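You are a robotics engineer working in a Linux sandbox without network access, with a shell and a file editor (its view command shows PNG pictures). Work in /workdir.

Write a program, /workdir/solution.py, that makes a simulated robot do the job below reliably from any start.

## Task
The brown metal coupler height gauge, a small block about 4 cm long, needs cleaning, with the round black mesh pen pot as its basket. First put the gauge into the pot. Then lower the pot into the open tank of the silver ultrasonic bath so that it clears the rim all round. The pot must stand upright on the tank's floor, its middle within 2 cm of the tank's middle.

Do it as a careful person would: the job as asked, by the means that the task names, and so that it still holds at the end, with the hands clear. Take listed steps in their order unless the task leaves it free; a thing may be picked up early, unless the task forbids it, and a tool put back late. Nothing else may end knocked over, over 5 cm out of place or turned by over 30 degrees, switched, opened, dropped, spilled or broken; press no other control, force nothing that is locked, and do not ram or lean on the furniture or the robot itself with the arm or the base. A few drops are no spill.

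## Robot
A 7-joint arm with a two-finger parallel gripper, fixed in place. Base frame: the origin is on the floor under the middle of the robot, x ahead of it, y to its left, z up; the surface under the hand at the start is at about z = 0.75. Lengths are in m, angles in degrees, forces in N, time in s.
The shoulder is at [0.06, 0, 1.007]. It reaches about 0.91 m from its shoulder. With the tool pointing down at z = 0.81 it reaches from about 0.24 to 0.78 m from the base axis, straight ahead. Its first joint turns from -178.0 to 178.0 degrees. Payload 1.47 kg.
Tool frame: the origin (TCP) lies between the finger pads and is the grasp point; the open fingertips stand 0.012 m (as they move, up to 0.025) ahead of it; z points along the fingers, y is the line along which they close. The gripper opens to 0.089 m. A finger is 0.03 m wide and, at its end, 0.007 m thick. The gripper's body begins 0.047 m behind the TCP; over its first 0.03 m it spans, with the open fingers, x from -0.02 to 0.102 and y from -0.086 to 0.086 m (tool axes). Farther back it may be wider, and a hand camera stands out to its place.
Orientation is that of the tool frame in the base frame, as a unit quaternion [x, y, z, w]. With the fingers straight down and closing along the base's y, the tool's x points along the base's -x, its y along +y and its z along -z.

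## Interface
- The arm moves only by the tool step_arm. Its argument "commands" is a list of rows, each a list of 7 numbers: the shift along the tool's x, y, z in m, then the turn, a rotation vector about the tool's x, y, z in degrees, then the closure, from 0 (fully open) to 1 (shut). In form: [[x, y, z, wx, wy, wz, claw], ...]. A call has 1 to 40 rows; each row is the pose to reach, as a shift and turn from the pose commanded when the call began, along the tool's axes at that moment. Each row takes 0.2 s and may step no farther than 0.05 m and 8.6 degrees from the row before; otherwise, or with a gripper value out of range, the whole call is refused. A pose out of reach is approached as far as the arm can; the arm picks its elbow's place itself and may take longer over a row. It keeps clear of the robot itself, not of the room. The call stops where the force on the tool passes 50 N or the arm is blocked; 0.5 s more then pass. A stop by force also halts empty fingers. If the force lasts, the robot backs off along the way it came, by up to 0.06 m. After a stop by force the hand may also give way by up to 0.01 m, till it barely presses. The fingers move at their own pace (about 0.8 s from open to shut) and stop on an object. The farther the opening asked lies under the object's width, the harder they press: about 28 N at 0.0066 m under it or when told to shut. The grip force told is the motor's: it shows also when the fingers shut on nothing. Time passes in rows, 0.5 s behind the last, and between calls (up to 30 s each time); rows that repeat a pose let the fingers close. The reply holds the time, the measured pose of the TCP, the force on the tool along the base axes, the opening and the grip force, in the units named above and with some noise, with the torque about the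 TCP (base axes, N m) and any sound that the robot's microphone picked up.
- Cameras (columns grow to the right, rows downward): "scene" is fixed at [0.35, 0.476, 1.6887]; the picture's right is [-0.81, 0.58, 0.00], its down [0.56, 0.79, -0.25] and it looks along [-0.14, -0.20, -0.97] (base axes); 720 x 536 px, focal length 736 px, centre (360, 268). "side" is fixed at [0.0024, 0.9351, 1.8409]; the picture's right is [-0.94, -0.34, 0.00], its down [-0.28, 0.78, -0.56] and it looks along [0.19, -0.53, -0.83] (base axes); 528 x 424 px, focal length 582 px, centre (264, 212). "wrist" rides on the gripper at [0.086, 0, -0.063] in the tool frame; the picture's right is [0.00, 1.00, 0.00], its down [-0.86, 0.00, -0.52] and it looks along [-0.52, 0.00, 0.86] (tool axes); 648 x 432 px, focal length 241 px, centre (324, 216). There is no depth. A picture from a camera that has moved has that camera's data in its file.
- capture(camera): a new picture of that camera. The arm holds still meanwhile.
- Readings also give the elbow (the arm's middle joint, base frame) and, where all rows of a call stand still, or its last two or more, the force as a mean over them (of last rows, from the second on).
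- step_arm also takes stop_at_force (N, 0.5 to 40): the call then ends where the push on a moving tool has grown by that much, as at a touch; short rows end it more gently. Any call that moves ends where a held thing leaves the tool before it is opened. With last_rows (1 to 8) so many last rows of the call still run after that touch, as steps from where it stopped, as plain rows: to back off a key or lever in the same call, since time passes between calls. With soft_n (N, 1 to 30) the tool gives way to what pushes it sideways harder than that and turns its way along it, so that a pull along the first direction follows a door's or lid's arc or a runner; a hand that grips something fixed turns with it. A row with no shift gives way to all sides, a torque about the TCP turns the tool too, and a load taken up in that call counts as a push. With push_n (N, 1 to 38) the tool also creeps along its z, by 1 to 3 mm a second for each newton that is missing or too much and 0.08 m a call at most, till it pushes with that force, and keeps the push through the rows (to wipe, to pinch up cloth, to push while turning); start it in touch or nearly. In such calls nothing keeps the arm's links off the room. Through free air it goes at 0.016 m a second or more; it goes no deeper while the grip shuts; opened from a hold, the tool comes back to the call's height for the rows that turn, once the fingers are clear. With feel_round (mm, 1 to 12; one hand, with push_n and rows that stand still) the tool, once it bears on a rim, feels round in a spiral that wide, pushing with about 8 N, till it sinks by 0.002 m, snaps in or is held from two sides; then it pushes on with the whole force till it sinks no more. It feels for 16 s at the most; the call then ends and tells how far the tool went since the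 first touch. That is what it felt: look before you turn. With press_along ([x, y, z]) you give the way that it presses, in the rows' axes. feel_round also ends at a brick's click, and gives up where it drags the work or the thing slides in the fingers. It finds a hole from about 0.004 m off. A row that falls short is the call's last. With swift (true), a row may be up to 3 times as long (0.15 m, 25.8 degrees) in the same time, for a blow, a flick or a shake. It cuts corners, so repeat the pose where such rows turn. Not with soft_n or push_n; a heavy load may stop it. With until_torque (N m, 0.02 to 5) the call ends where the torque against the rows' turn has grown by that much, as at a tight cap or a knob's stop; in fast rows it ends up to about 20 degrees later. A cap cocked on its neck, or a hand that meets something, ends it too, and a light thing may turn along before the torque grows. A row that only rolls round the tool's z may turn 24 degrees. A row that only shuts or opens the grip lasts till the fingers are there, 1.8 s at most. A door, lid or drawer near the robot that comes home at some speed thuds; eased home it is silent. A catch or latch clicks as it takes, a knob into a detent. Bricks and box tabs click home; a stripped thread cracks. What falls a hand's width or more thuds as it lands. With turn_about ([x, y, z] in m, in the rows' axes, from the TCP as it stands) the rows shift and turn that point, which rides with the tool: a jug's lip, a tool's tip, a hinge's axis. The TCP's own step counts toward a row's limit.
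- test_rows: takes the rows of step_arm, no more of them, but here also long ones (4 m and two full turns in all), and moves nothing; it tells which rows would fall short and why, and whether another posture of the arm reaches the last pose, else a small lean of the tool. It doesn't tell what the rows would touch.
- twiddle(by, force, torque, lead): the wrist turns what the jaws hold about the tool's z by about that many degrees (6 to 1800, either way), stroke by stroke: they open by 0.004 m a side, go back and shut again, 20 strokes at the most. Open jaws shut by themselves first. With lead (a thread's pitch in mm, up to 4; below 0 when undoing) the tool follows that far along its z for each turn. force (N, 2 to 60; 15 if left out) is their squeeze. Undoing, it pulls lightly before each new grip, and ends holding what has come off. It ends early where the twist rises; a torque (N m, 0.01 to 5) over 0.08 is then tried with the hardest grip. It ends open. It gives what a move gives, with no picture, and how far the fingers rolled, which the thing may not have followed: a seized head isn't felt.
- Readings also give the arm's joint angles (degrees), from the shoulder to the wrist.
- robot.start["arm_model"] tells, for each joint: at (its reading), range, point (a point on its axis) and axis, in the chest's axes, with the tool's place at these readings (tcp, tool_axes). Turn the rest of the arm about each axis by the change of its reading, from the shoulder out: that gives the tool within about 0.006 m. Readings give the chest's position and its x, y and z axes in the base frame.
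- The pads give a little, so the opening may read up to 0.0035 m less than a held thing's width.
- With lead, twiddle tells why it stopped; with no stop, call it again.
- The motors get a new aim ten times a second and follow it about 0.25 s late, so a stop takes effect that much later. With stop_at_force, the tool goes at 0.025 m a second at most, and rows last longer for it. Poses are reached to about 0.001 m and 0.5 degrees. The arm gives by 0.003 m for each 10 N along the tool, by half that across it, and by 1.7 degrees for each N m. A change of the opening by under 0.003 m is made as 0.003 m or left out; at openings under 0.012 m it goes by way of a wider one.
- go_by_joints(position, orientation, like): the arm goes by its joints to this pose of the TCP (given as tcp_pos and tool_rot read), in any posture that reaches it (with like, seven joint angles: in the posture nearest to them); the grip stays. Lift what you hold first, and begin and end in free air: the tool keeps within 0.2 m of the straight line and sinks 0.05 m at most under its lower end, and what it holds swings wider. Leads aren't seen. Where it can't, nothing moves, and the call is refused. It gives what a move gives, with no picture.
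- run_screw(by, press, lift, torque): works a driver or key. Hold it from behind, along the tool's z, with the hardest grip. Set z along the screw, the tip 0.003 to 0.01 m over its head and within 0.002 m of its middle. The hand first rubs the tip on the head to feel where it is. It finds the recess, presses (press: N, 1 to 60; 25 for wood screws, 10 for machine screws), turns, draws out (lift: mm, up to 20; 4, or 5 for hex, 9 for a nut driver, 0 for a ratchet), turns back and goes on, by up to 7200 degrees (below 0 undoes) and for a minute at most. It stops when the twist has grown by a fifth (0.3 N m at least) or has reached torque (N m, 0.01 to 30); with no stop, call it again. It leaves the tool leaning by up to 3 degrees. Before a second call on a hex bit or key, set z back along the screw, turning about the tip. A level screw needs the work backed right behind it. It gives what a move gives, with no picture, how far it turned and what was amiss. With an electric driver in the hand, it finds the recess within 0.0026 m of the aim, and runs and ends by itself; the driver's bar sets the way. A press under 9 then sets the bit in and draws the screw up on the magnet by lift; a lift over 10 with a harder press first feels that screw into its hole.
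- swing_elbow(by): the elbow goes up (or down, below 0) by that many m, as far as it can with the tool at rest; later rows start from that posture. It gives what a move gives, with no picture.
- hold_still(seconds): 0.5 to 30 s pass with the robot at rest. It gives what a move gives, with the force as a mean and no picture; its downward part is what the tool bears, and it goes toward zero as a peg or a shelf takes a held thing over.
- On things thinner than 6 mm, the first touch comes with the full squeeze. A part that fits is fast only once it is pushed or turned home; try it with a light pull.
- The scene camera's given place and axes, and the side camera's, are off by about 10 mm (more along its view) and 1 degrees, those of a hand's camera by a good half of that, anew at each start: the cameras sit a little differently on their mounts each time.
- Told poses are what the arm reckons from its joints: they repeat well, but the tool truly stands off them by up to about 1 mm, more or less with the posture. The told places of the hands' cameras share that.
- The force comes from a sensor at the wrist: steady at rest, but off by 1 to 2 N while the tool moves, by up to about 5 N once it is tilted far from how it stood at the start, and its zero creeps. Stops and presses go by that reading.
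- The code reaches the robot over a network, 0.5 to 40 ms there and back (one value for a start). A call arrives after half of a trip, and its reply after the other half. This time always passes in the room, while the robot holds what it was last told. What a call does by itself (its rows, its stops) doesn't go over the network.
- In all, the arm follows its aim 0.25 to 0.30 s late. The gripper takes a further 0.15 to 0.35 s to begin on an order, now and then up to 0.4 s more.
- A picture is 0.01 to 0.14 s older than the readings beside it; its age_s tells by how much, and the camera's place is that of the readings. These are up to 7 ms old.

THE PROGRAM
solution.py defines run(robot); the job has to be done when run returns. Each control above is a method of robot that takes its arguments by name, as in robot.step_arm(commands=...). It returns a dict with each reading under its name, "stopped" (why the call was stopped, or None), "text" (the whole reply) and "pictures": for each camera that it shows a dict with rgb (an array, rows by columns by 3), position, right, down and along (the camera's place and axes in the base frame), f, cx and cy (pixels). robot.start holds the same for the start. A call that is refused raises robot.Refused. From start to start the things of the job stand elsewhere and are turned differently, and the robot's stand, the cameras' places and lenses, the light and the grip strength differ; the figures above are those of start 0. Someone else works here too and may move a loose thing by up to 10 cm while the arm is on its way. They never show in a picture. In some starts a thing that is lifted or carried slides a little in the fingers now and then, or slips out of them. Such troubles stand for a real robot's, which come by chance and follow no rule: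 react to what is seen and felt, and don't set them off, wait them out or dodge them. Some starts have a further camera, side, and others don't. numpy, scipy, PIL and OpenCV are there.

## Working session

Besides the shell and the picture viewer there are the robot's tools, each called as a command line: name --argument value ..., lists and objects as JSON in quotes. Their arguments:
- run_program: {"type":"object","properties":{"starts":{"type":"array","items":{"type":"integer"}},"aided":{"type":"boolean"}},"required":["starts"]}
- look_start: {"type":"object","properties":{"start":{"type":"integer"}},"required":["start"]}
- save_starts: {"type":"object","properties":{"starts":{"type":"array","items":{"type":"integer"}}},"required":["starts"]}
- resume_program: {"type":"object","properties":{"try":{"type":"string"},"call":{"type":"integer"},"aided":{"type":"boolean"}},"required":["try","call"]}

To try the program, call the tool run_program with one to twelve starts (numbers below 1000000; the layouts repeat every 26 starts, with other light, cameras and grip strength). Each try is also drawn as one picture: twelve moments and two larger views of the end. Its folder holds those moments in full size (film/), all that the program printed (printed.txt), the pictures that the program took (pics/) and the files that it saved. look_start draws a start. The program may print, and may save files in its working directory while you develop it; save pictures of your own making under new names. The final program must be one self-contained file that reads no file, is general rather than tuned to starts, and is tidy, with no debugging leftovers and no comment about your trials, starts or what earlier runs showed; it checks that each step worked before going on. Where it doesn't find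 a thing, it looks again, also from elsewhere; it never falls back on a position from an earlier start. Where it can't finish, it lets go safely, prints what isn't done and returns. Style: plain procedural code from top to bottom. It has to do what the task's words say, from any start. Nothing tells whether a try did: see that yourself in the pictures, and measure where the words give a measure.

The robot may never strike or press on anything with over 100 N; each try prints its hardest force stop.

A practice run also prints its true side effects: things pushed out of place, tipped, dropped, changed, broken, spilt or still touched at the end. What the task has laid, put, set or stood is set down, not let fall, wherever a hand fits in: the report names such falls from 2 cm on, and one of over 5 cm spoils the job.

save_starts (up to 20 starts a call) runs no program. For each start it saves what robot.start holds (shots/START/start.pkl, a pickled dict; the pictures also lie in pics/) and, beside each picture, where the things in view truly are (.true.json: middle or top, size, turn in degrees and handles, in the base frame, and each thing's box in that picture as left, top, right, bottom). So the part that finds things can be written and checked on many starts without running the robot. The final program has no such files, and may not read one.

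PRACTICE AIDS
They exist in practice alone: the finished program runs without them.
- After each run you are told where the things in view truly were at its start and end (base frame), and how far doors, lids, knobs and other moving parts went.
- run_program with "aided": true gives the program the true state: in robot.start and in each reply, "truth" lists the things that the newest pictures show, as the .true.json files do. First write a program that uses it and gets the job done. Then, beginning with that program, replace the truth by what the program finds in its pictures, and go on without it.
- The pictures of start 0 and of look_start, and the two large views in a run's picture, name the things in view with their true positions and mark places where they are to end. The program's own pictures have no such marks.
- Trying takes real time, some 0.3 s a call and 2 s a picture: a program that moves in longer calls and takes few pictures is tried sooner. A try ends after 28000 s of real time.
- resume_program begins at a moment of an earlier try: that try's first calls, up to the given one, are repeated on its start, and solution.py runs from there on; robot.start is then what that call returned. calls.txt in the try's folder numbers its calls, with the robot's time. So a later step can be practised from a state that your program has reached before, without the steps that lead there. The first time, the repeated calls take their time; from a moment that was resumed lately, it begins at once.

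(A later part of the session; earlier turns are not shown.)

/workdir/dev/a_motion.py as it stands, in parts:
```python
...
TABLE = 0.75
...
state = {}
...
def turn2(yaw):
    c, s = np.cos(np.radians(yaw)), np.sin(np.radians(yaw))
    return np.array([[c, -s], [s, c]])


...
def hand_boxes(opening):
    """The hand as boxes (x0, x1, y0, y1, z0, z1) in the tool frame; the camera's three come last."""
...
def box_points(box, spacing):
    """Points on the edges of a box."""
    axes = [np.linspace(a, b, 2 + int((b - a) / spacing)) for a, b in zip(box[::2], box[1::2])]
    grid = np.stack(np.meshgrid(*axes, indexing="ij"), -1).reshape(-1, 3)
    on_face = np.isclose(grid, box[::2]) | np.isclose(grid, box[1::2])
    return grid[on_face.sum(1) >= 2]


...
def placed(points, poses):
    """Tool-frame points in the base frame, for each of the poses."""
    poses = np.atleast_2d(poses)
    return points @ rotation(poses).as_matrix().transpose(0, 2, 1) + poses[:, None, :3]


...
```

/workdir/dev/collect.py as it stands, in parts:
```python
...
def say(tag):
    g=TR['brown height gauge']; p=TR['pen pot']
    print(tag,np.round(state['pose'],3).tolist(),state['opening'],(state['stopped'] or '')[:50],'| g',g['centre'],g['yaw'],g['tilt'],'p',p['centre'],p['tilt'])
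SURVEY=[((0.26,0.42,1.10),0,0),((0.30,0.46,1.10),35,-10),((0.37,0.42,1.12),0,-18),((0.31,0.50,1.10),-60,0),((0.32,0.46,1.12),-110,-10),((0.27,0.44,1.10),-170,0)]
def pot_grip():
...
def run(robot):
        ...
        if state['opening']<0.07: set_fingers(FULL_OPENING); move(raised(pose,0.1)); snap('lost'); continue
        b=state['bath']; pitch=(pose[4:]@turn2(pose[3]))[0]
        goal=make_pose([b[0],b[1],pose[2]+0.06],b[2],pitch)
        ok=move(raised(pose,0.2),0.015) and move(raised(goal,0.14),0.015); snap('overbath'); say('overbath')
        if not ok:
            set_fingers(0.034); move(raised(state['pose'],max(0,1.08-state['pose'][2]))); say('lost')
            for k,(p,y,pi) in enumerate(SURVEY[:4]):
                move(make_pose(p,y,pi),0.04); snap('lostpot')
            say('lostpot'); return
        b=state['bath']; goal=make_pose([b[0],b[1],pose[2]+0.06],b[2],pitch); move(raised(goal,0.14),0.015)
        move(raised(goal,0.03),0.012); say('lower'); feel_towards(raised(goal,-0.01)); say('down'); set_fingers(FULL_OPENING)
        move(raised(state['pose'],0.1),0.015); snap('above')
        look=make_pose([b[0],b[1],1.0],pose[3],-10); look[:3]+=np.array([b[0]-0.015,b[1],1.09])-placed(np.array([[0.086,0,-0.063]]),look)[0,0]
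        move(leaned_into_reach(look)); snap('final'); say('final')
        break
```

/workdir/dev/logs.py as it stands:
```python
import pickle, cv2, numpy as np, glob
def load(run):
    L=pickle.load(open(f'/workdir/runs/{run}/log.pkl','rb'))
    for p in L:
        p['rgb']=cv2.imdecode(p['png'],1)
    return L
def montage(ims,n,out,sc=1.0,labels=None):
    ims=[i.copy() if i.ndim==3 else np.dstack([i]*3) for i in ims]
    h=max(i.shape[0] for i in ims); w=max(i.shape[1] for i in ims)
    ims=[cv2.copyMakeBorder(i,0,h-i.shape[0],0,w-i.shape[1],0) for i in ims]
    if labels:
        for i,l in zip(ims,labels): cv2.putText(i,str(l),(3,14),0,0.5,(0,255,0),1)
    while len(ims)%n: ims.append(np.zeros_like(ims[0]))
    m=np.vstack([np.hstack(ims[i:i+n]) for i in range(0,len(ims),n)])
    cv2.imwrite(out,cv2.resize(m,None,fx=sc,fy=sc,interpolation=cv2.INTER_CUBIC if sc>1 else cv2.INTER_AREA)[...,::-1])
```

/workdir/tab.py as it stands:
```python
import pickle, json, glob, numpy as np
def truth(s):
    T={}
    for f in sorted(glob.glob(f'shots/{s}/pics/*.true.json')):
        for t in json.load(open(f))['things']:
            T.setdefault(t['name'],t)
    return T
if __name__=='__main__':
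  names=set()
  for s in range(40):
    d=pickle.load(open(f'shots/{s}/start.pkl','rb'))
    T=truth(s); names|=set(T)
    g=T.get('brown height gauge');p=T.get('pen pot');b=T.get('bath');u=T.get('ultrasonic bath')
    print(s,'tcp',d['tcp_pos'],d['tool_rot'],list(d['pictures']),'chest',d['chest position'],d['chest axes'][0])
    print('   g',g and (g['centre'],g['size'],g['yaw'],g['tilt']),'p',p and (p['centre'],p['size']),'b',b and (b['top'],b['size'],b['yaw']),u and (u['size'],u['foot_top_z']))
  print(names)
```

View /workdir/m1.png

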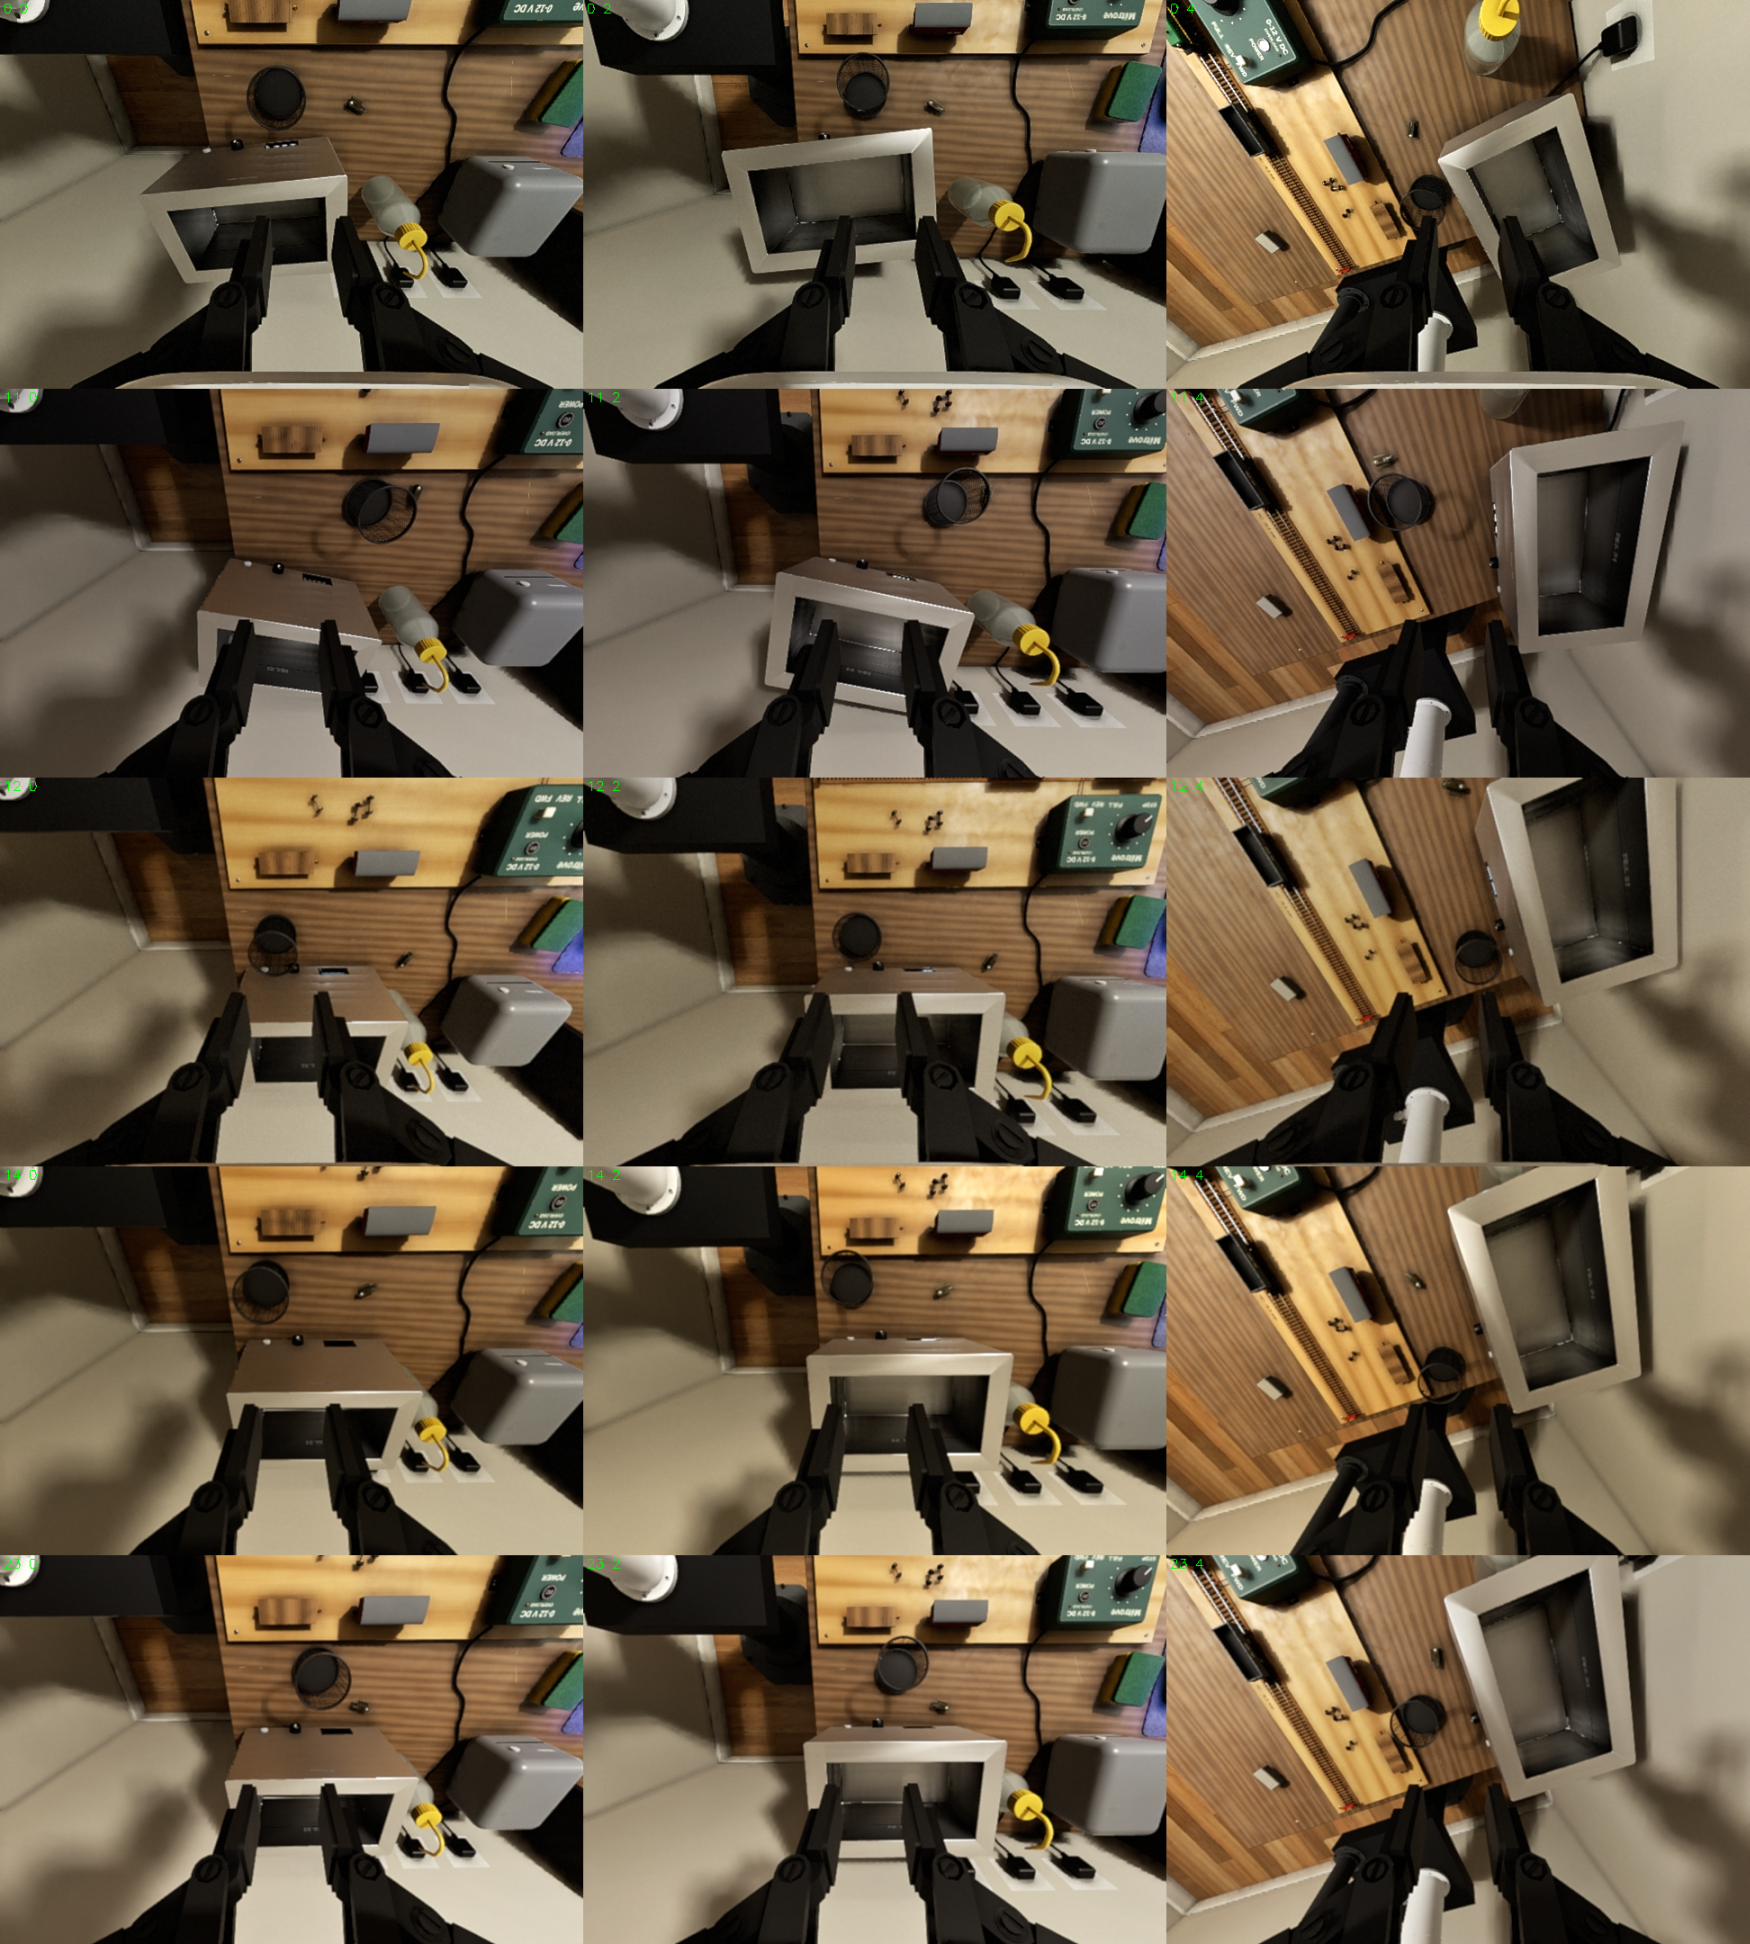

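View /workdir/m2.png

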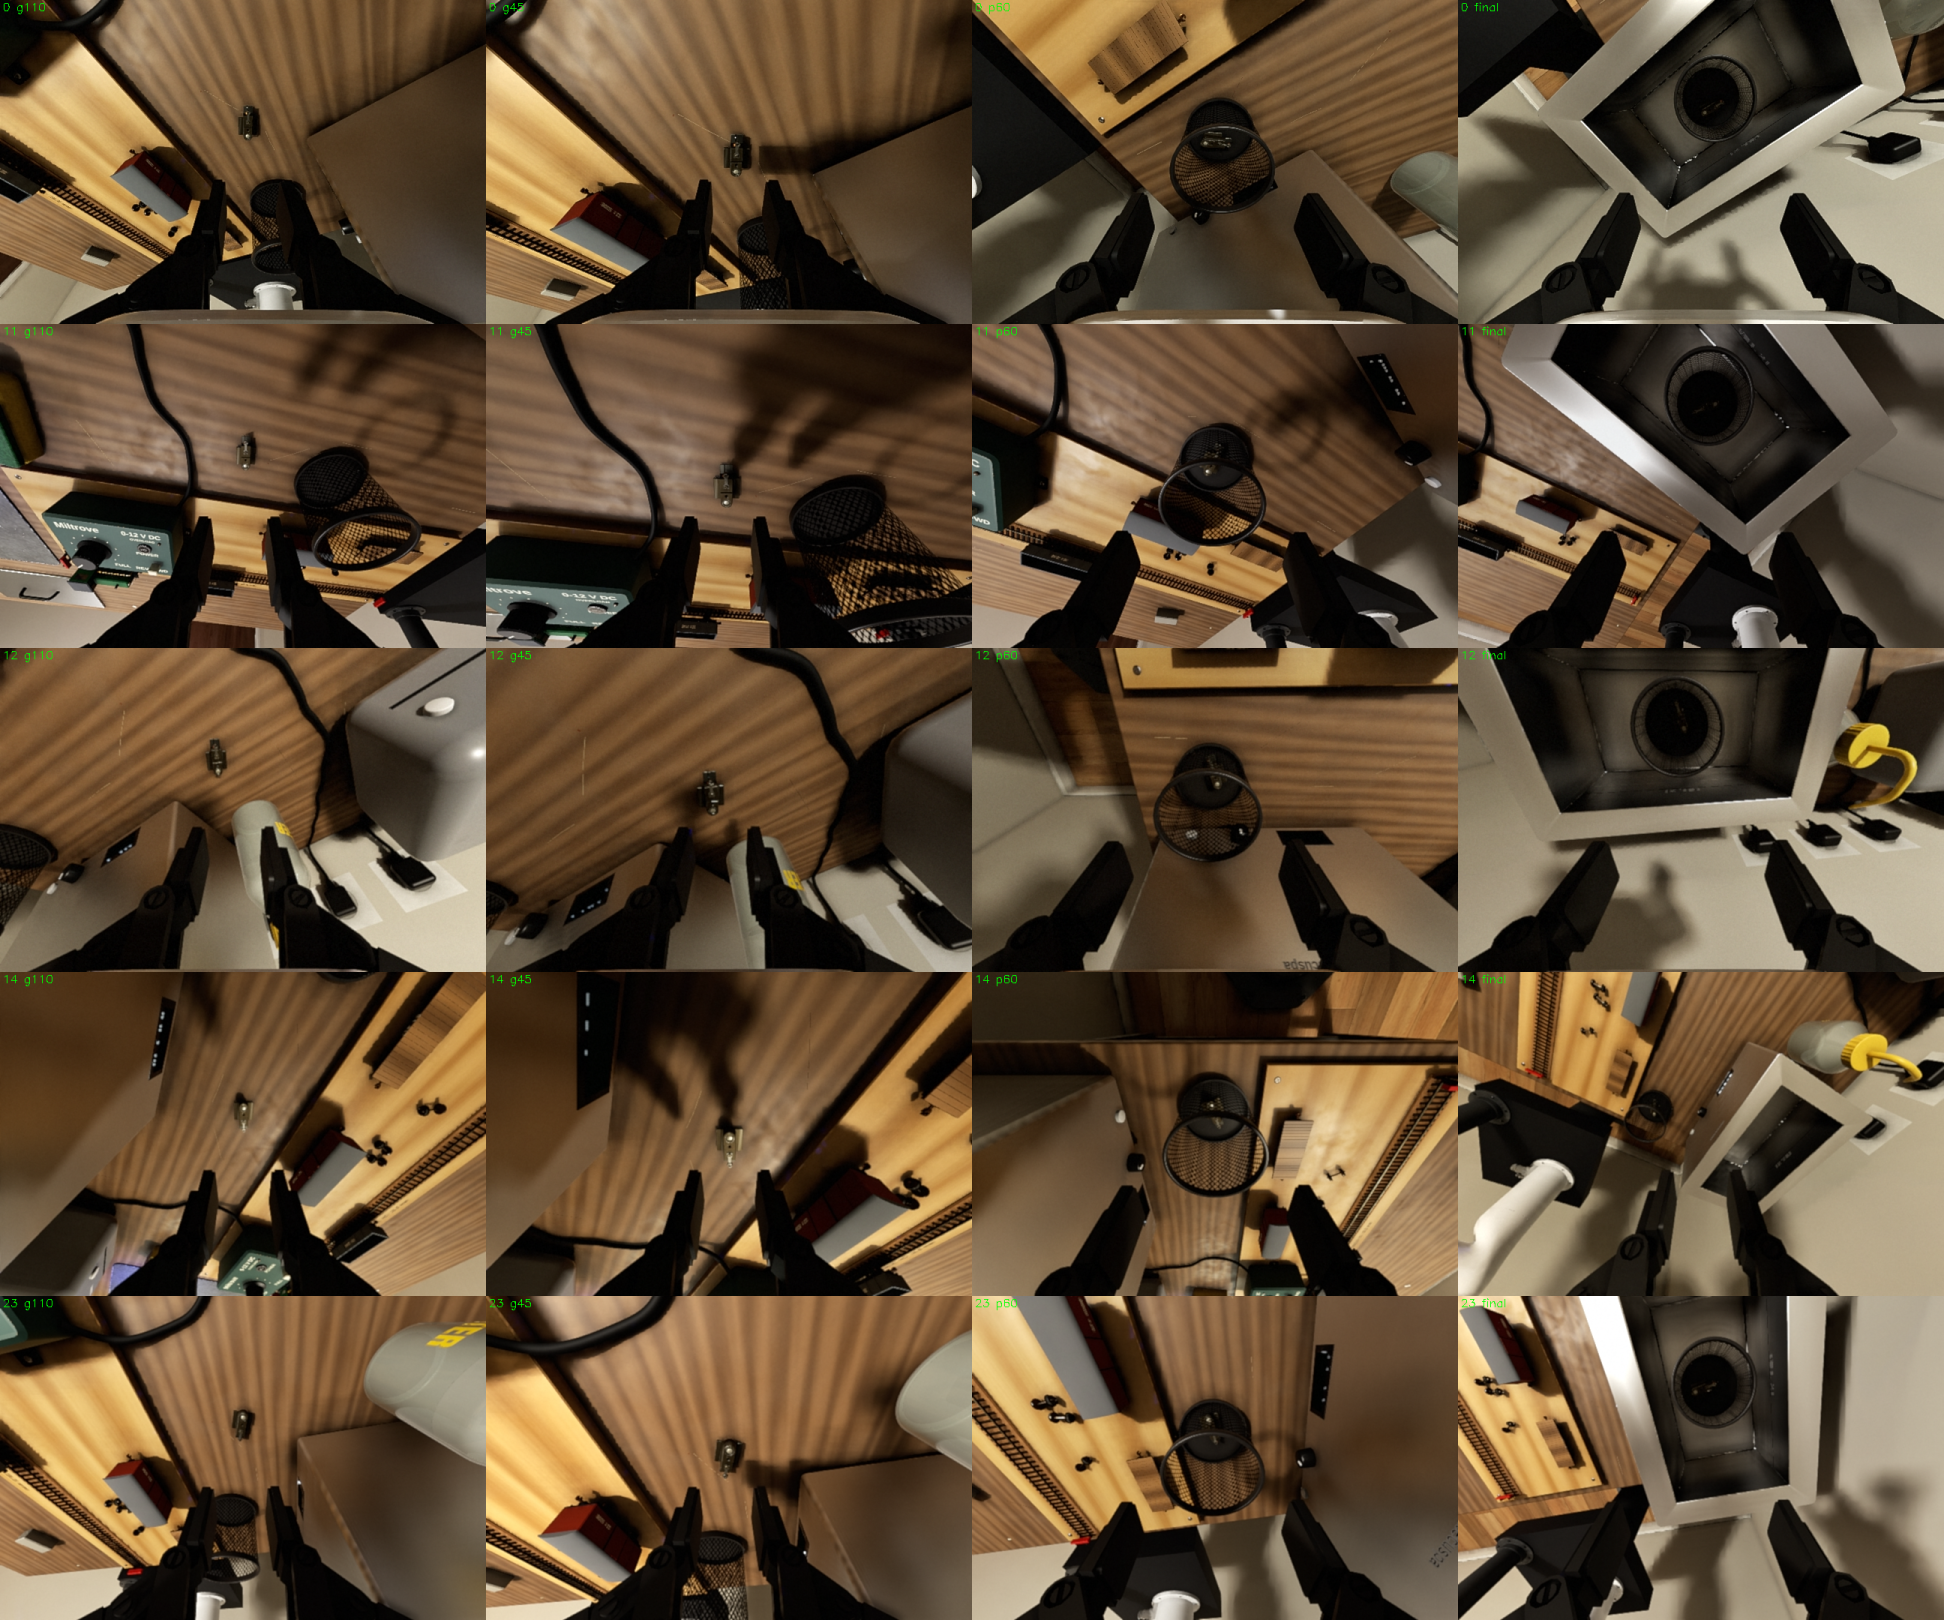

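```bash
cd /workdir; cat > dev/b_camera.py <<'EOF'


# ---------------------------------------------------------------- the hand's camera

def camera(view, mount=None):
    """The camera's place and axes, corrected for how it truly sits on its mount."""
    mount = state["mount"] if mount is None else mount
    return view["place"] + mount[:3] @ view["axes"], Rotation.from_rotvec(mount[3:]).as_matrix() @ view["axes"]


def project(view, points, mount=None):
    place, axes = camera(view, mount)
    local = (np.asarray(points) - place) @ axes.T
    return view["f"] * local[..., :2] / np.maximum(local[..., 2:], 0.004) + view["centre"]


def rays(view, pixels, mount=None):
    local = np.column_stack([(pixels - view["centre"]) / view["f"], np.ones(len(pixels))])
    return local / np.linalg.norm(local, axis=1, keepdims=True) @ camera(view, mount)[1]


def sample(image, pixels):
    """The image's values at these pixels, zero outside it."""
    flat = np.clip(pixels.reshape(-1, 2), -9, 9999).astype(np.float32)
    grid = np.resize(flat, (len(flat) // 1024 + 1, 1024, 2))
    values = cv2.remap(image, grid, None, cv2.INTER_LINEAR)
    return values.reshape(-1, *image.shape[2:])[:len(flat)].reshape(pixels.shape[:-1] + image.shape[2:])


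def blank_out(mask, view, points):
    outline = cv2.convexHull(np.clip(project(view, points), -9999, 9999).astype(np.float32))
    cv2.fillConvexPoly(mask, np.round(outline).astype(np.int32), 0)


def make_view(picture):
    """A picture with its camera, its log brightness and a mask of what the hand leaves free."""
    rgb = np.asarray(picture["rgb"], np.float32)
    view = dict(rgb=rgb, place=np.array(picture["position"]), f=picture["f"],
                axes=np.array([picture[name] for name in ("right", "down", "along")]),
                centre=np.array([picture["cx"], picture["cy"]]) - 0.5, light=np.log(rgb.mean(2) + 12))
    free = np.ones(rgb.shape[:2], np.float32)
    for box in hand_boxes(state["opening"])[:-3]:
        blank_out(free, view, placed(box_points(box, 1), state["pose"])[0])
    view["free"] = cv2.erode(free, np.ones((17, 17)))
    return view


def look():
    return make_view(state["robot"].capture(camera="wrist")["pictures"]["wrist"])


def matched_pixels(views):
    """For each pair of views, the pixels that show the same spots."""
    sift, found = cv2.SIFT_create(1500, contrastThreshold=0.015), []
    for view in views:
        grey = cv2.normalize(view["light"], None, 0, 255, cv2.NORM_MINMAX, cv2.CV_8U)
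        spots, looks = sift.detectAndCompute(grey, view["free"].astype(np.uint8))
        found.append((np.array([spot.pt for spot in spots]) - 0.25, looks))
    pairs = []
    for a in range(len(views)):
        for b in range(a):
            best = [(m.queryIdx, m.trainIdx) for m, n in cv2.BFMatcher().knnMatch(found[a][1], found[b][1], k=2)
                    if m.distance < 0.75 * n.distance]
            if best:
                first, second = np.array(best).T
                pairs.append((views[a], found[a][0][first], views[b], found[b][0][second]))
    return pairs


def ray_misses(pairs, mount):
    """By how many pixels the two rays to each matched spot miss one another."""
    misses = []
    for view_a, pixels_a, view_b, pixels_b in pairs:
        ray_a, ray_b = rays(view_a, pixels_a, mount), rays(view_b, pixels_b, mount)
        base = camera(view_b, mount)[0] - camera(view_a, mount)[0]
        across_a, across_b = np.cross(base, ray_a), np.cross(base, ray_b)
        misses.append(view_a["f"] * (across_a * ray_b).sum(1) / np.sqrt((across_a ** 2 + across_b ** 2).sum(1)))
    return np.concatenate(misses)


def calibrate(views):
    """Find the camera's seat on its mount at which the views agree best."""
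    pairs, spread = matched_pixels(views), np.array([0.006] * 3 + [0.012] * 3)
    mount = np.zeros(6)
    for scale in (3.0, 1.0, 0.4):
        mount = least_squares(lambda m: np.concatenate([ray_misses(pairs, m), 0.2 * m / spread]), mount,
                              loss="cauchy", f_scale=scale, x_scale=spread).x
    state["mount"] = mount
    return pairs
EOF
cat > dev/lib.py <<'EOF'
import sys, time, pickle, glob, os
sys.path.insert(0,'/workdir/dev')
from logs import *
for _f in sorted(glob.glob('/workdir/dev/[a-d]_*.py')):
    exec(compile(open(_f).read(),_f,'exec'))
def toview(p):
    state.update(pose=p['pose'],opening=p['opening'])
    v=make_view(p); v['tag']=p['tag']; v['truth']=p['truth']; v['pose']=p['pose']; v['opening']=p['opening']
    return v
def tr(v):
    T=v['truth']; b=T['bath']; t=T['pen pot']; g=T['brown height gauge']
    return np.array([*b['top'][:2],b['yaw']+90]),np.array([*t['centre'][:2],t['foot_top_z'][0]]),np.array([*g['centre'][:2],g['yaw']])
np.set_printoptions(precision=4,suppress=True,linewidth=170)
EOF
cat > dev/t1.py <<'EOF'
from lib import *
for s in (0,1,11,12,14,23):
    L=load(f'010_start{s}'); state['mount']=np.zeros(6)
    V=[toview(p) for p in L]
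    t=time.time(); pairs=calibrate(V[:6]); m=state['mount']; e=ray_misses(pairs,m); e0=ray_misses(pairs,np.zeros(6))
    print(s,V[0]['f'],m[:3]*1000,np.degrees(m[3:]),len(e),(abs(e)<1).sum(),np.median(abs(e)),np.median(abs(e0)),time.time()-t)
    pairs=calibrate([v for v in V if v['tag'] not in ('held','overpot','overbath')]); m=state['mount']; e=ray_misses(pairs,m)
    print('   all  ',m[:3]*1000,np.degrees(m[3:]),len(e),(abs(e)<1).sum(),np.median(abs(e)))
    # distortion / focal test
    def mis(x):
        P=[]
        for a,pa,b,pb in pairs:
            def und(v,p):
                q=(p-v['centre'])/v['f']; r2=(q**2).sum(1,keepdims=True)
                return v['centre']+v['f']*q*(1+x[6]+x[7]*r2)+x[8:10]
            P.append((a,und(a,pa),b,und(b,pb)))
        return ray_misses(P,x[:6])
    r=least_squares(mis,np.r_[m,0,0,0,0],loss='cauchy',f_scale=0.4,x_scale=np.r_[[0.005]*3,[0.01]*3,0.01,0.01,1,1])
    print('   dist ',r.x[:3]*1000,np.degrees(r.x[3:6]),r.x[6:],np.median(abs(r.fun)))
EOF
cd dev; python t1.py
```

```text
0 240.9 [-7.3762  7.889  -2.5527] [-0.4763 -0.1813  0.4092] 1204 488 2.7590582990227026 5.216548954626563 0.9263129234313965
   all   [-5.7203  5.9733 -1.6127] [-0.3375  0.1012  0.1477] 3132 816 21.681675793890502
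   dist  [-4.9841  5.6811 -1.0766] [-0.1292  0.1533  0.0413] [-0.0007  0.0034 -0.3216 -0.8962] 21.573654926918383
1 240.9 [-6.2773 -3.3279 -7.9951] [ 0.5209 -1.1627 -0.1645] 1044 513 1.074814303410162 2.356892598622585 0.9942827224731445
   all   [-4.8443 -2.9253 -8.262 ] [ 0.4923 -1.0015 -0.1153] 3057 868 18.450711372174204
   dist  [-4.5597 -2.2219 -9.3416] [ 0.4725 -0.996  -0.1073] [-0.0044 -0.0008 -0.1712 -0.4541] 18.129619249297132
11 240.9 [ 4.2892 -4.104   3.9995] [0.5034 0.7869 0.1481] 1259 710 0.6257549005765904 1.4666402486668273 1.0355970859527588
   all   [ 3.2095 -2.9725  2.1422] [0.4514 0.6309 0.1995] 6791 2626 6.399039230804428
   dist  [ 4.1149 -2.691   0.7568] [0.4262 0.685  0.1958] [-0.0051 -0.0012 -0.2904 -0.2052] 6.346846495041391
12 240.9 [6.3278 6.7723 4.3835] [-0.2414  0.183  -0.6456] 1062 565 0.7621022117861997 3.1310606742654308 0.7692785263061523
   all   [5.9948 6.5143 3.5942] [-0.2109  0.0705 -0.3937] 2910 940 17.82422835913852
   dist  [6.0839 6.7106 3.0573] [-0.1721  0.0696 -0.394 ] [-0.0016 -0.0003 -0.061  -0.3383] 17.78911691827556
14 240.9 [ 0.9215 -6.5303  2.3631] [-0.0274  0.3397 -0.3899] 1084 605 0.6442827385098899 1.429825850426424 0.7002871036529541
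   all   [ 0.0505 -5.3347  0.3901] [-0.0788  0.2016 -0.3143] 6758 3983 0.4966117208744076
   dist  [-0.2895 -4.4777 -2.7647] [-0.0834  0.1659 -0.3123] [-0.0095 -0.0027  0.0193 -0.667 ] 0.5005028107902844
23 240.9 [ 2.3258 -1.1659 -0.2832] [-0.3029 -0.0843 -0.8085] 1270 697 0.7459011148610271 2.7262386769617146 0.7031128406524658
   all   [ 2.015  -1.5313 -0.9559] [-0.2397 -0.1569 -0.6981] 4008 1355 10.161290595339965
   dist  [ 2.2787 -0.2971 -3.7023] [-0.2552 -0.3239 -0.6677] [-0.007  -0.0026 -0.9541 -0.7121] 10.073560983822677
```

```bash
cd /workdir/dev; python - <<'EOF'
import re
s=open('b_camera.py').read()
s=s.replace('''            if best:
                first, second = np.array(best).T
                pairs.append((views[a], found[a][0][first], views[b], found[b][0][second]))
''','''            if best:
                first, second = np.array(best).T
                pair = views[a], found[a][0][first], views[b], found[b][0][second]
                good = (np.abs(ray_misses([pair], np.zeros(6))) < 20) & (np.abs(meeting_height(*pair) - TABLE) < 0.1)
                pairs.append((pair[0], pair[1][good], pair[2], pair[3][good]))
''')
s=s.replace('''def matched_pixels(views):''','''def meeting_height(view_a, pixels_a, view_b, pixels_b):
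    """The height at which the rays to matched spots pass nearest to one another."""
    ray_a, ray_b = rays(view_a, pixels_a), rays(view_b, pixels_b)
    normal = np.cross(ray_b, np.cross(ray_a, ray_b))
    reach = normal @ (view_b["place"] - view_a["place"]) / ((normal * ray_a).sum(1) + 1e-12)
    return view_a["place"][2] + reach * ray_a[:, 2]


def matched_pixels(views):''')
open('b_camera.py','w').write(s)
EOF
cat > t2.py <<'EOF'
from lib import *
def ortho(v,c,half,step,z,img,yaw=0):
    a=np.arange(-half,half+1e-9,step); X,Y=np.meshgrid(a,a,indexing='ij')
    P=np.dstack([np.stack([X,Y],-1)@turn2(yaw).T+c[:2],np.full(X.shape,z)])
    return sample(img,project(v,P))
rows=[]
for s in (0,1,11,12,14,23):
    L=load(f'010_start{s}'); state['mount']=np.zeros(6)
    V=[toview(p) for p in L]
    pairs=calibrate(V[:6]); m=state['mount']; e=ray_misses(pairs,m)
    print(s,m[:3]*1000,np.degrees(m[3:]),len(e),(abs(e)<1).sum(),np.median(abs(e)))
    W=V[:6]+[[v for v in V if v['tag']==t][-1] for t in ('g110','g45')]
    A=[];B=[]
    for v in W:
        g=tr(v)[2]; o=ortho(v,g,0.04,0.0005,0.755,v['rgb'],g[2])
        A.append(np.clip(255*(o/200)**0.7,0,255).astype(np.uint8))
        c=np.log((o[...,0]+4)/(o[...,1]+4)); B.append(np.clip(128+(c-np.median(c))*400,0,255).astype(np.uint8))
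    rows+=A+B
montage(rows,8,'../m1.png',1.0)
EOF
python t2.py
```

```text
0 [-6.775   7.3567 -1.8557] [-0.4547 -0.0729  0.279 ] 579 438 0.36089790479614664
1 [-5.4029 -2.8011 -7.9972] [ 0.4698 -1.0787 -0.0809] 581 453 0.37718035676802425
11 [ 3.163  -3.4699  3.8661] [0.4463 0.646  0.1516] 743 647 0.25861456108322023
12 [6.731  6.7112 3.8561] [-0.2133  0.2157 -0.6113] 576 483 0.2823360828251982
14 [ 0.7173 -6.4585  2.1116] [-0.0184  0.311  -0.3774] 605 516 0.24869279002855924
23 [ 1.8403 -1.3792  0.3241] [-0.3103 -0.1274 -0.8484] 694 581 0.27867124749432237
```

View /workdir/m1.png

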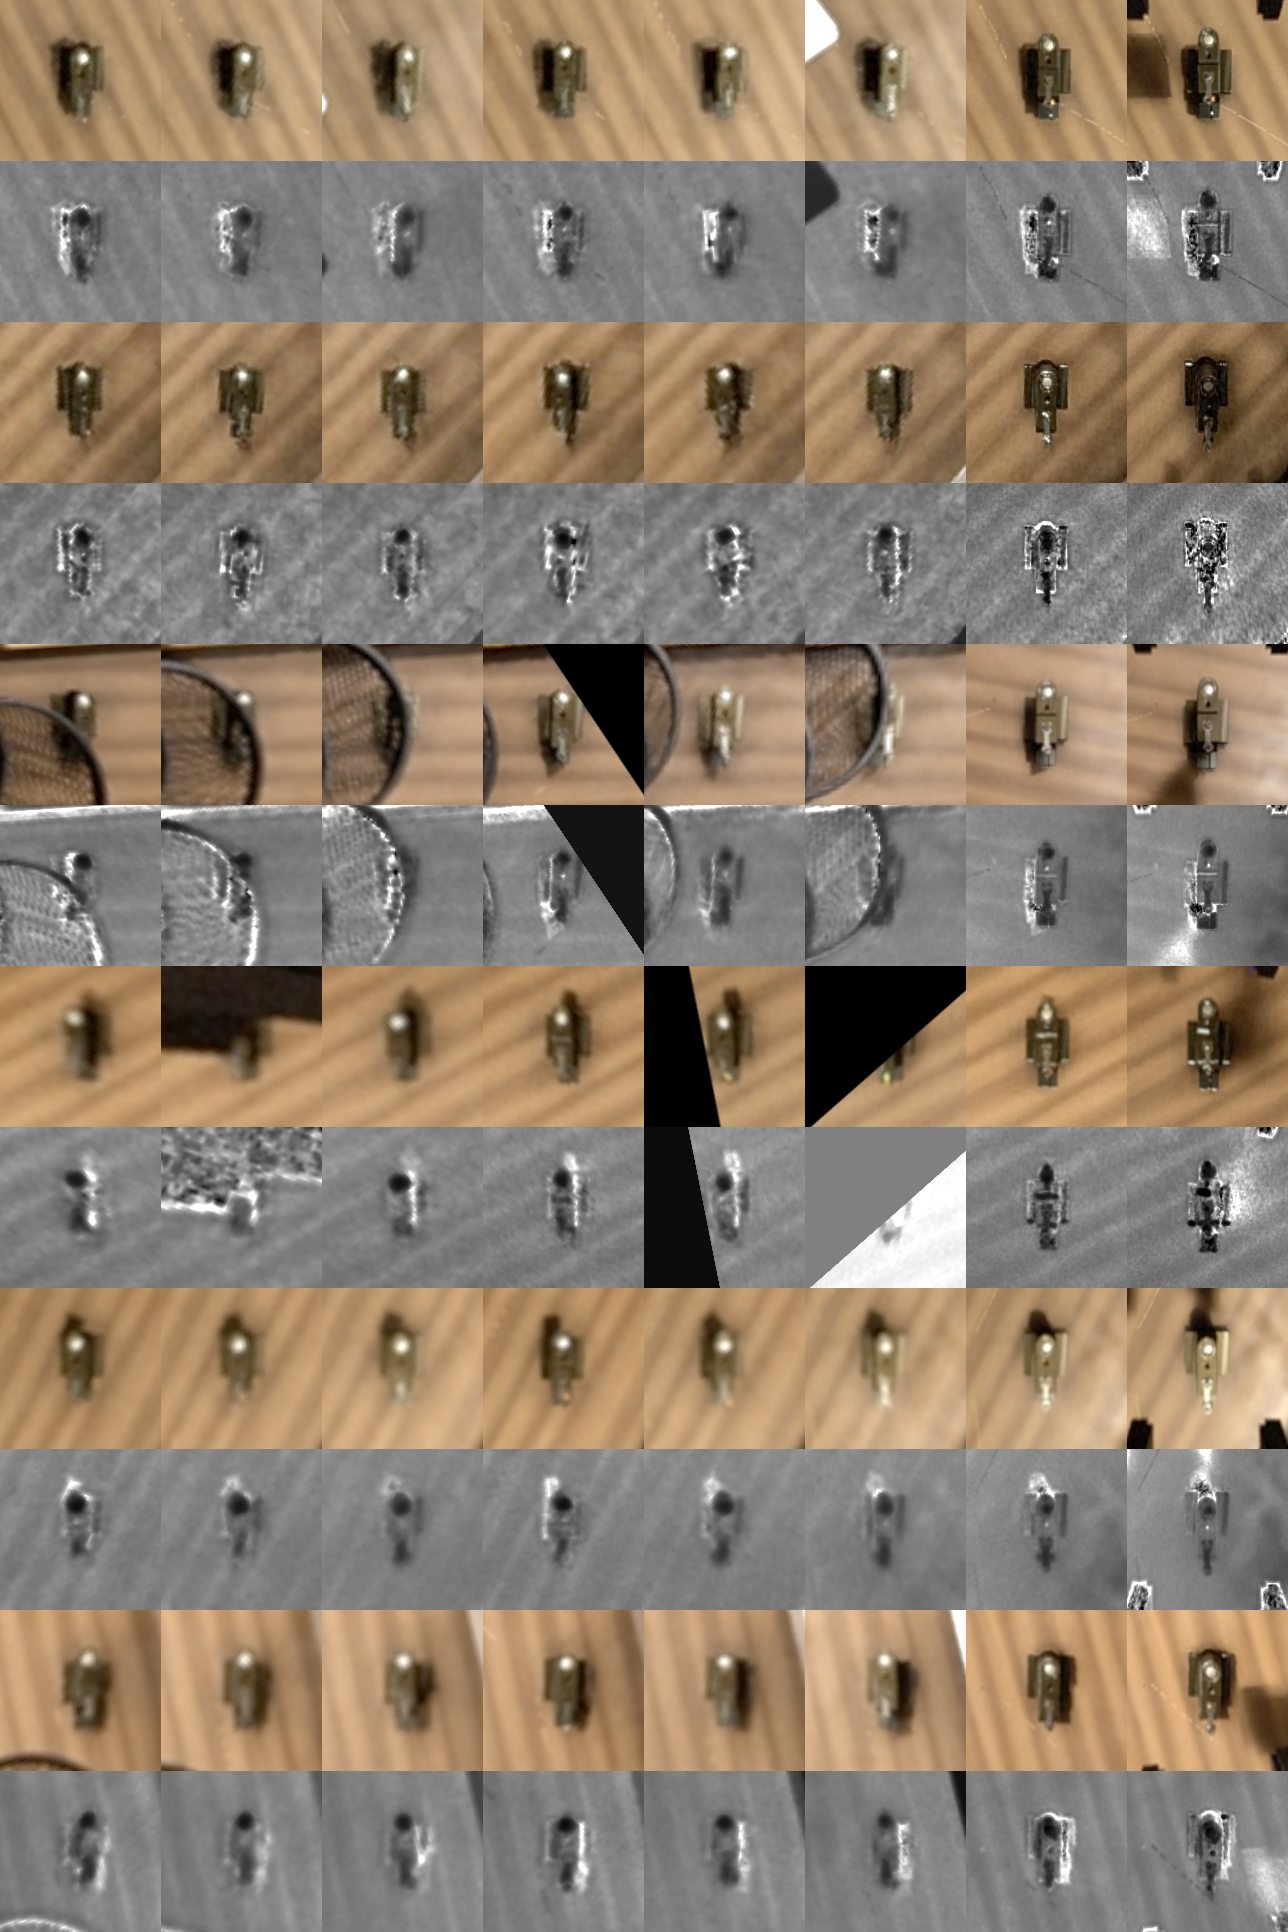

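```bash
cd /workdir; python - <<'EOF'
from tab import *
for s in range(30):
    d=pickle.load(open(f'shots/{s}/start.pkl','rb')); T=truth(s)
    g=T.get('brown height gauge');p=T.get('pen pot');b=T.get('bath');w=T.get('wash bottle')
    print(s,d['tcp_pos'],d['tool_rot'],'g',g and g['centre'][:2],g and g['yaw'],'p',p and p['centre'][:2],'b',b and b['top'][:2],b and b['yaw'],'w',w and w['centre'][:2],d['pictures']['wrist']['f'],d['pictures']['wrist']['rgb'].shape)
EOF
```

```text
0 [0.225, 0.3408, 1.0611] [0.0, 1.0, 0.0, 0.0] g [0.241, 0.53] 62.0 p [0.22, 0.393] b [0.395, 0.358] -84.0 w [0.429, 0.605] 240.9 (432, 648, 3)
1 [0.1467, 0.4491, 1.0739] [0.002, 1.0, 0.001, 0.0] g [0.308, 0.388] -48.0 p [0.26, 0.53] b [0.447, 0.465] -90.0 w None 240.9 (432, 648, 3)
2 [0.3098, 0.3956, 1.0711] [0.001, 1.0, 0.0, 0.0] g [0.302, 0.607] 83.0 p [0.279, 0.409] b [0.447, 0.465] -90.0 w [0.479, 0.655] 240.9 (432, 648, 3)
3 [0.2847, 0.306, 1.0774] [0.0, 1.0, 0.0, 0.0] g [0.318, 0.625] -78.0 p [0.319, 0.437] b [0.497, 0.515] -90.0 w None 240.9 (432, 648, 3)
4 [0.0346, 0.431, 1.1186] [0.0, 1.0, 0.0, 0.0] g [0.241, 0.703] -104.0 p [0.284, 0.395] b [0.444, 0.451] -90.0 w None 240.9 (432, 648, 3)
5 [0.2136, 0.2917, 1.0741] [0.0, 1.0, 0.0, 0.0] g [0.284, 0.556] -44.0 p [0.289, 0.427] b [0.447, 0.465] -90.0 w None 240.9 (432, 648, 3)
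6 [0.3843, 0.1863, 1.1548] [0.0, 1.0, 0.001, 0.001] g [0.302, 0.494] 138.0 p [0.32, 0.383] b None None w None 240.9 (432, 648, 3)
7 [0.0571, 0.4318, 1.1284] [0.001, 1.0, -0.001, 0.001] g [0.258, 0.547] -61.0 p [0.291, 0.345] b [0.447, 0.415] -90.0 w None 240.9 (432, 648, 3)
8 [0.2054, 0.4211, 1.1123] [0.0, 1.0, 0.001, -0.001] g [0.3, 0.672] 115.0 p [0.288, 0.405] b [0.447, 0.465] -90.0 w None 240.9 (432, 648, 3)
9 [-0.0062, 0.3959, 1.1194] [0.0, 1.0, 0.0, 0.0] g [0.246, 0.559] -98.0 p [0.291, 0.475] b [0.447, 0.515] -90.0 w None 240.9 (432, 648, 3)
10 [-0.0397, 0.4248, 1.1518] [-0.002, 1.0, 0.0, 0.001] g [0.366, 0.595] 10.0 p [0.244, 0.298] b [0.453, 0.385] -112.0 w None 240.9 (432, 648, 3)
11 [0.154, 0.3959, 1.0698] [0.0, 1.0, 0.0, 0.0] g [0.242, 0.633] -4.0 p [0.254, 0.555] b [0.472, 0.405] -102.0 w None 240.9 (432, 648, 3)
12 [0.3869, 0.0602, 1.0995] [0.0, 1.0, 0.0, 0.0] g [0.398, 0.669] 148.0 p [0.34, 0.396] b [0.497, 0.465] -90.0 w None 240.9 (432, 648, 3)
13 [0.3409, 0.3128, 1.1214] [0.0, 1.0, 0.0, 0.0] g [0.248, 0.553] -109.0 p [0.255, 0.371] b [0.447, 0.465] -90.0 w None 240.9 (432, 648, 3)
14 [-0.0891, 0.4596, 1.0771] [0.0, 1.0, 0.0, 0.0] g [0.265, 0.559] 114.0 p [0.253, 0.376] b [0.447, 0.465] -90.0 w None 240.9 (432, 648, 3)
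15 [-0.0039, 0.4849, 1.0717] [-0.001, 1.0, 0.001, 0.0] g [0.327, 0.584] -5.0 p [0.247, 0.463] b [0.447, 0.465] -90.0 w None 240.9 (432, 648, 3)
16 [0.0193, 0.3692, 1.1635] [0.001, 1.0, 0.001, -0.001] g [0.319, 0.696] 162.0 p [0.273, 0.44] b [0.464, 0.496] -100.0 w None 240.9 (432, 648, 3)
17 [0.2786, 0.3903, 1.0945] [0.0, 1.0, 0.0, 0.0] g [0.207, 0.583] -7.0 p [0.237, 0.501] b [0.397, 0.465] -90.0 w [0.429, 0.655] 240.9 (432, 648, 3)
18 [-0.0562, 0.4736, 1.1074] [0.001, 1.0, 0.0, 0.0] g [0.221, 0.6] 64.0 p [0.245, 0.51] b [0.426, 0.421] -93.0 w None 240.9 (432, 648, 3)
19 [-0.0203, 0.4055, 1.1156] [0.0, 1.0, 0.0, 0.0] g [0.242, 0.583] 88.0 p [0.202, 0.498] b [0.397, 0.465] -90.0 w None 240.9 (432, 648, 3)
20 [0.3167, 0.3907, 1.098] [0.001, 1.0, -0.001, 0.0] g [0.244, 0.649] 27.0 p [0.266, 0.455] b [0.447, 0.465] -90.0 w [0.479, 0.655] 240.9 (432, 648, 3)
21 [0.2752, 0.3228, 1.0692] [0.001, 1.0, 0.0, 0.0] g [0.3, 0.693] -169.0 p [0.326, 0.423] b [0.497, 0.515] -90.0 w None 240.9 (432, 648, 3)
22 [0.384, 0.0768, 1.0755] [0.0, 1.0, 0.0, 0.0] g [0.373, 0.657] 64.0 p [0.284, 0.553] b [0.472, 0.417] -84.0 w None 240.9 (432, 648, 3)
23 [0.2136, 0.4583, 1.0688] [0.0, 1.0, 0.0, 0.002] g [0.319, 0.559] -104.0 p [0.25, 0.47] b [0.447, 0.465] -90.0 w [0.479, 0.655] 240.9 (432, 648, 3)
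24 [0.1322, 0.3586, 1.1103] [0.001, 1.0, 0.001, -0.001] g [0.344, 0.626] -30.0 p [0.342, 0.51] b [0.497, 0.515] -90.0 w None 240.9 (432, 648, 3)
25 [0.3042, 0.1006, 1.1582] [0.0, 1.0, 0.0, 0.0] g [0.333, 0.58] -155.0 p [0.304, 0.367] b [0.497, 0.465] -90.0 w None 240.9 (432, 648, 3)
26 [0.2471, 0.2649, 1.0784] [0.0, 1.0, 0.0, 0.0] g [0.241, 0.53] 62.0 p [0.22, 0.393] b [0.395, 0.358] -84.0 w None 240.9 (432, 648, 3)
27 [0.3761, 0.2772, 1.1339] [0.0, 1.0, 0.001, 0.0] g [0.308, 0.388] -48.0 p [0.26, 0.53] b [0.447, 0.465] -90.0 w None 240.9 (432, 648, 3)
28 [0.4118, 0.1932, 1.1009] [-0.001, 1.0, 0.001, 0.001] g [0.302, 0.607] 83.0 p [0.279, 0.409] b [0.447, 0.465] -90.0 w None 240.9 (432, 648, 3)
29 [0.2375, 0.2941, 1.1682] [0.0, 1.0, 0.0, 0.0] g [0.318, 0.625] -78.0 p [0.319, 0.437] b [0.497, 0.515] -90.0 w None 240.9 (432, 648, 3)
```

```bash
cd /workdir; python - <<'EOF'
s=open('dev/collect.py').read()
s=s.replace("((0.31,0.50,1.10),-60,0)","((0.29,0.56,1.09),-70,-15)")
s=s.replace("""            say('lostpot'); return
""","""            say('lostpot'); continue
""")
s=s.replace("""    print(tag,np.round""","""    if tag in ('lost','lostpot','final','moved'): print(tag,np.round""")
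open('dev/collect.py','w').write(s)
EOF
cat dev/a_motion.py dev/collect.py > solution.py
```

```text
(no output)
```

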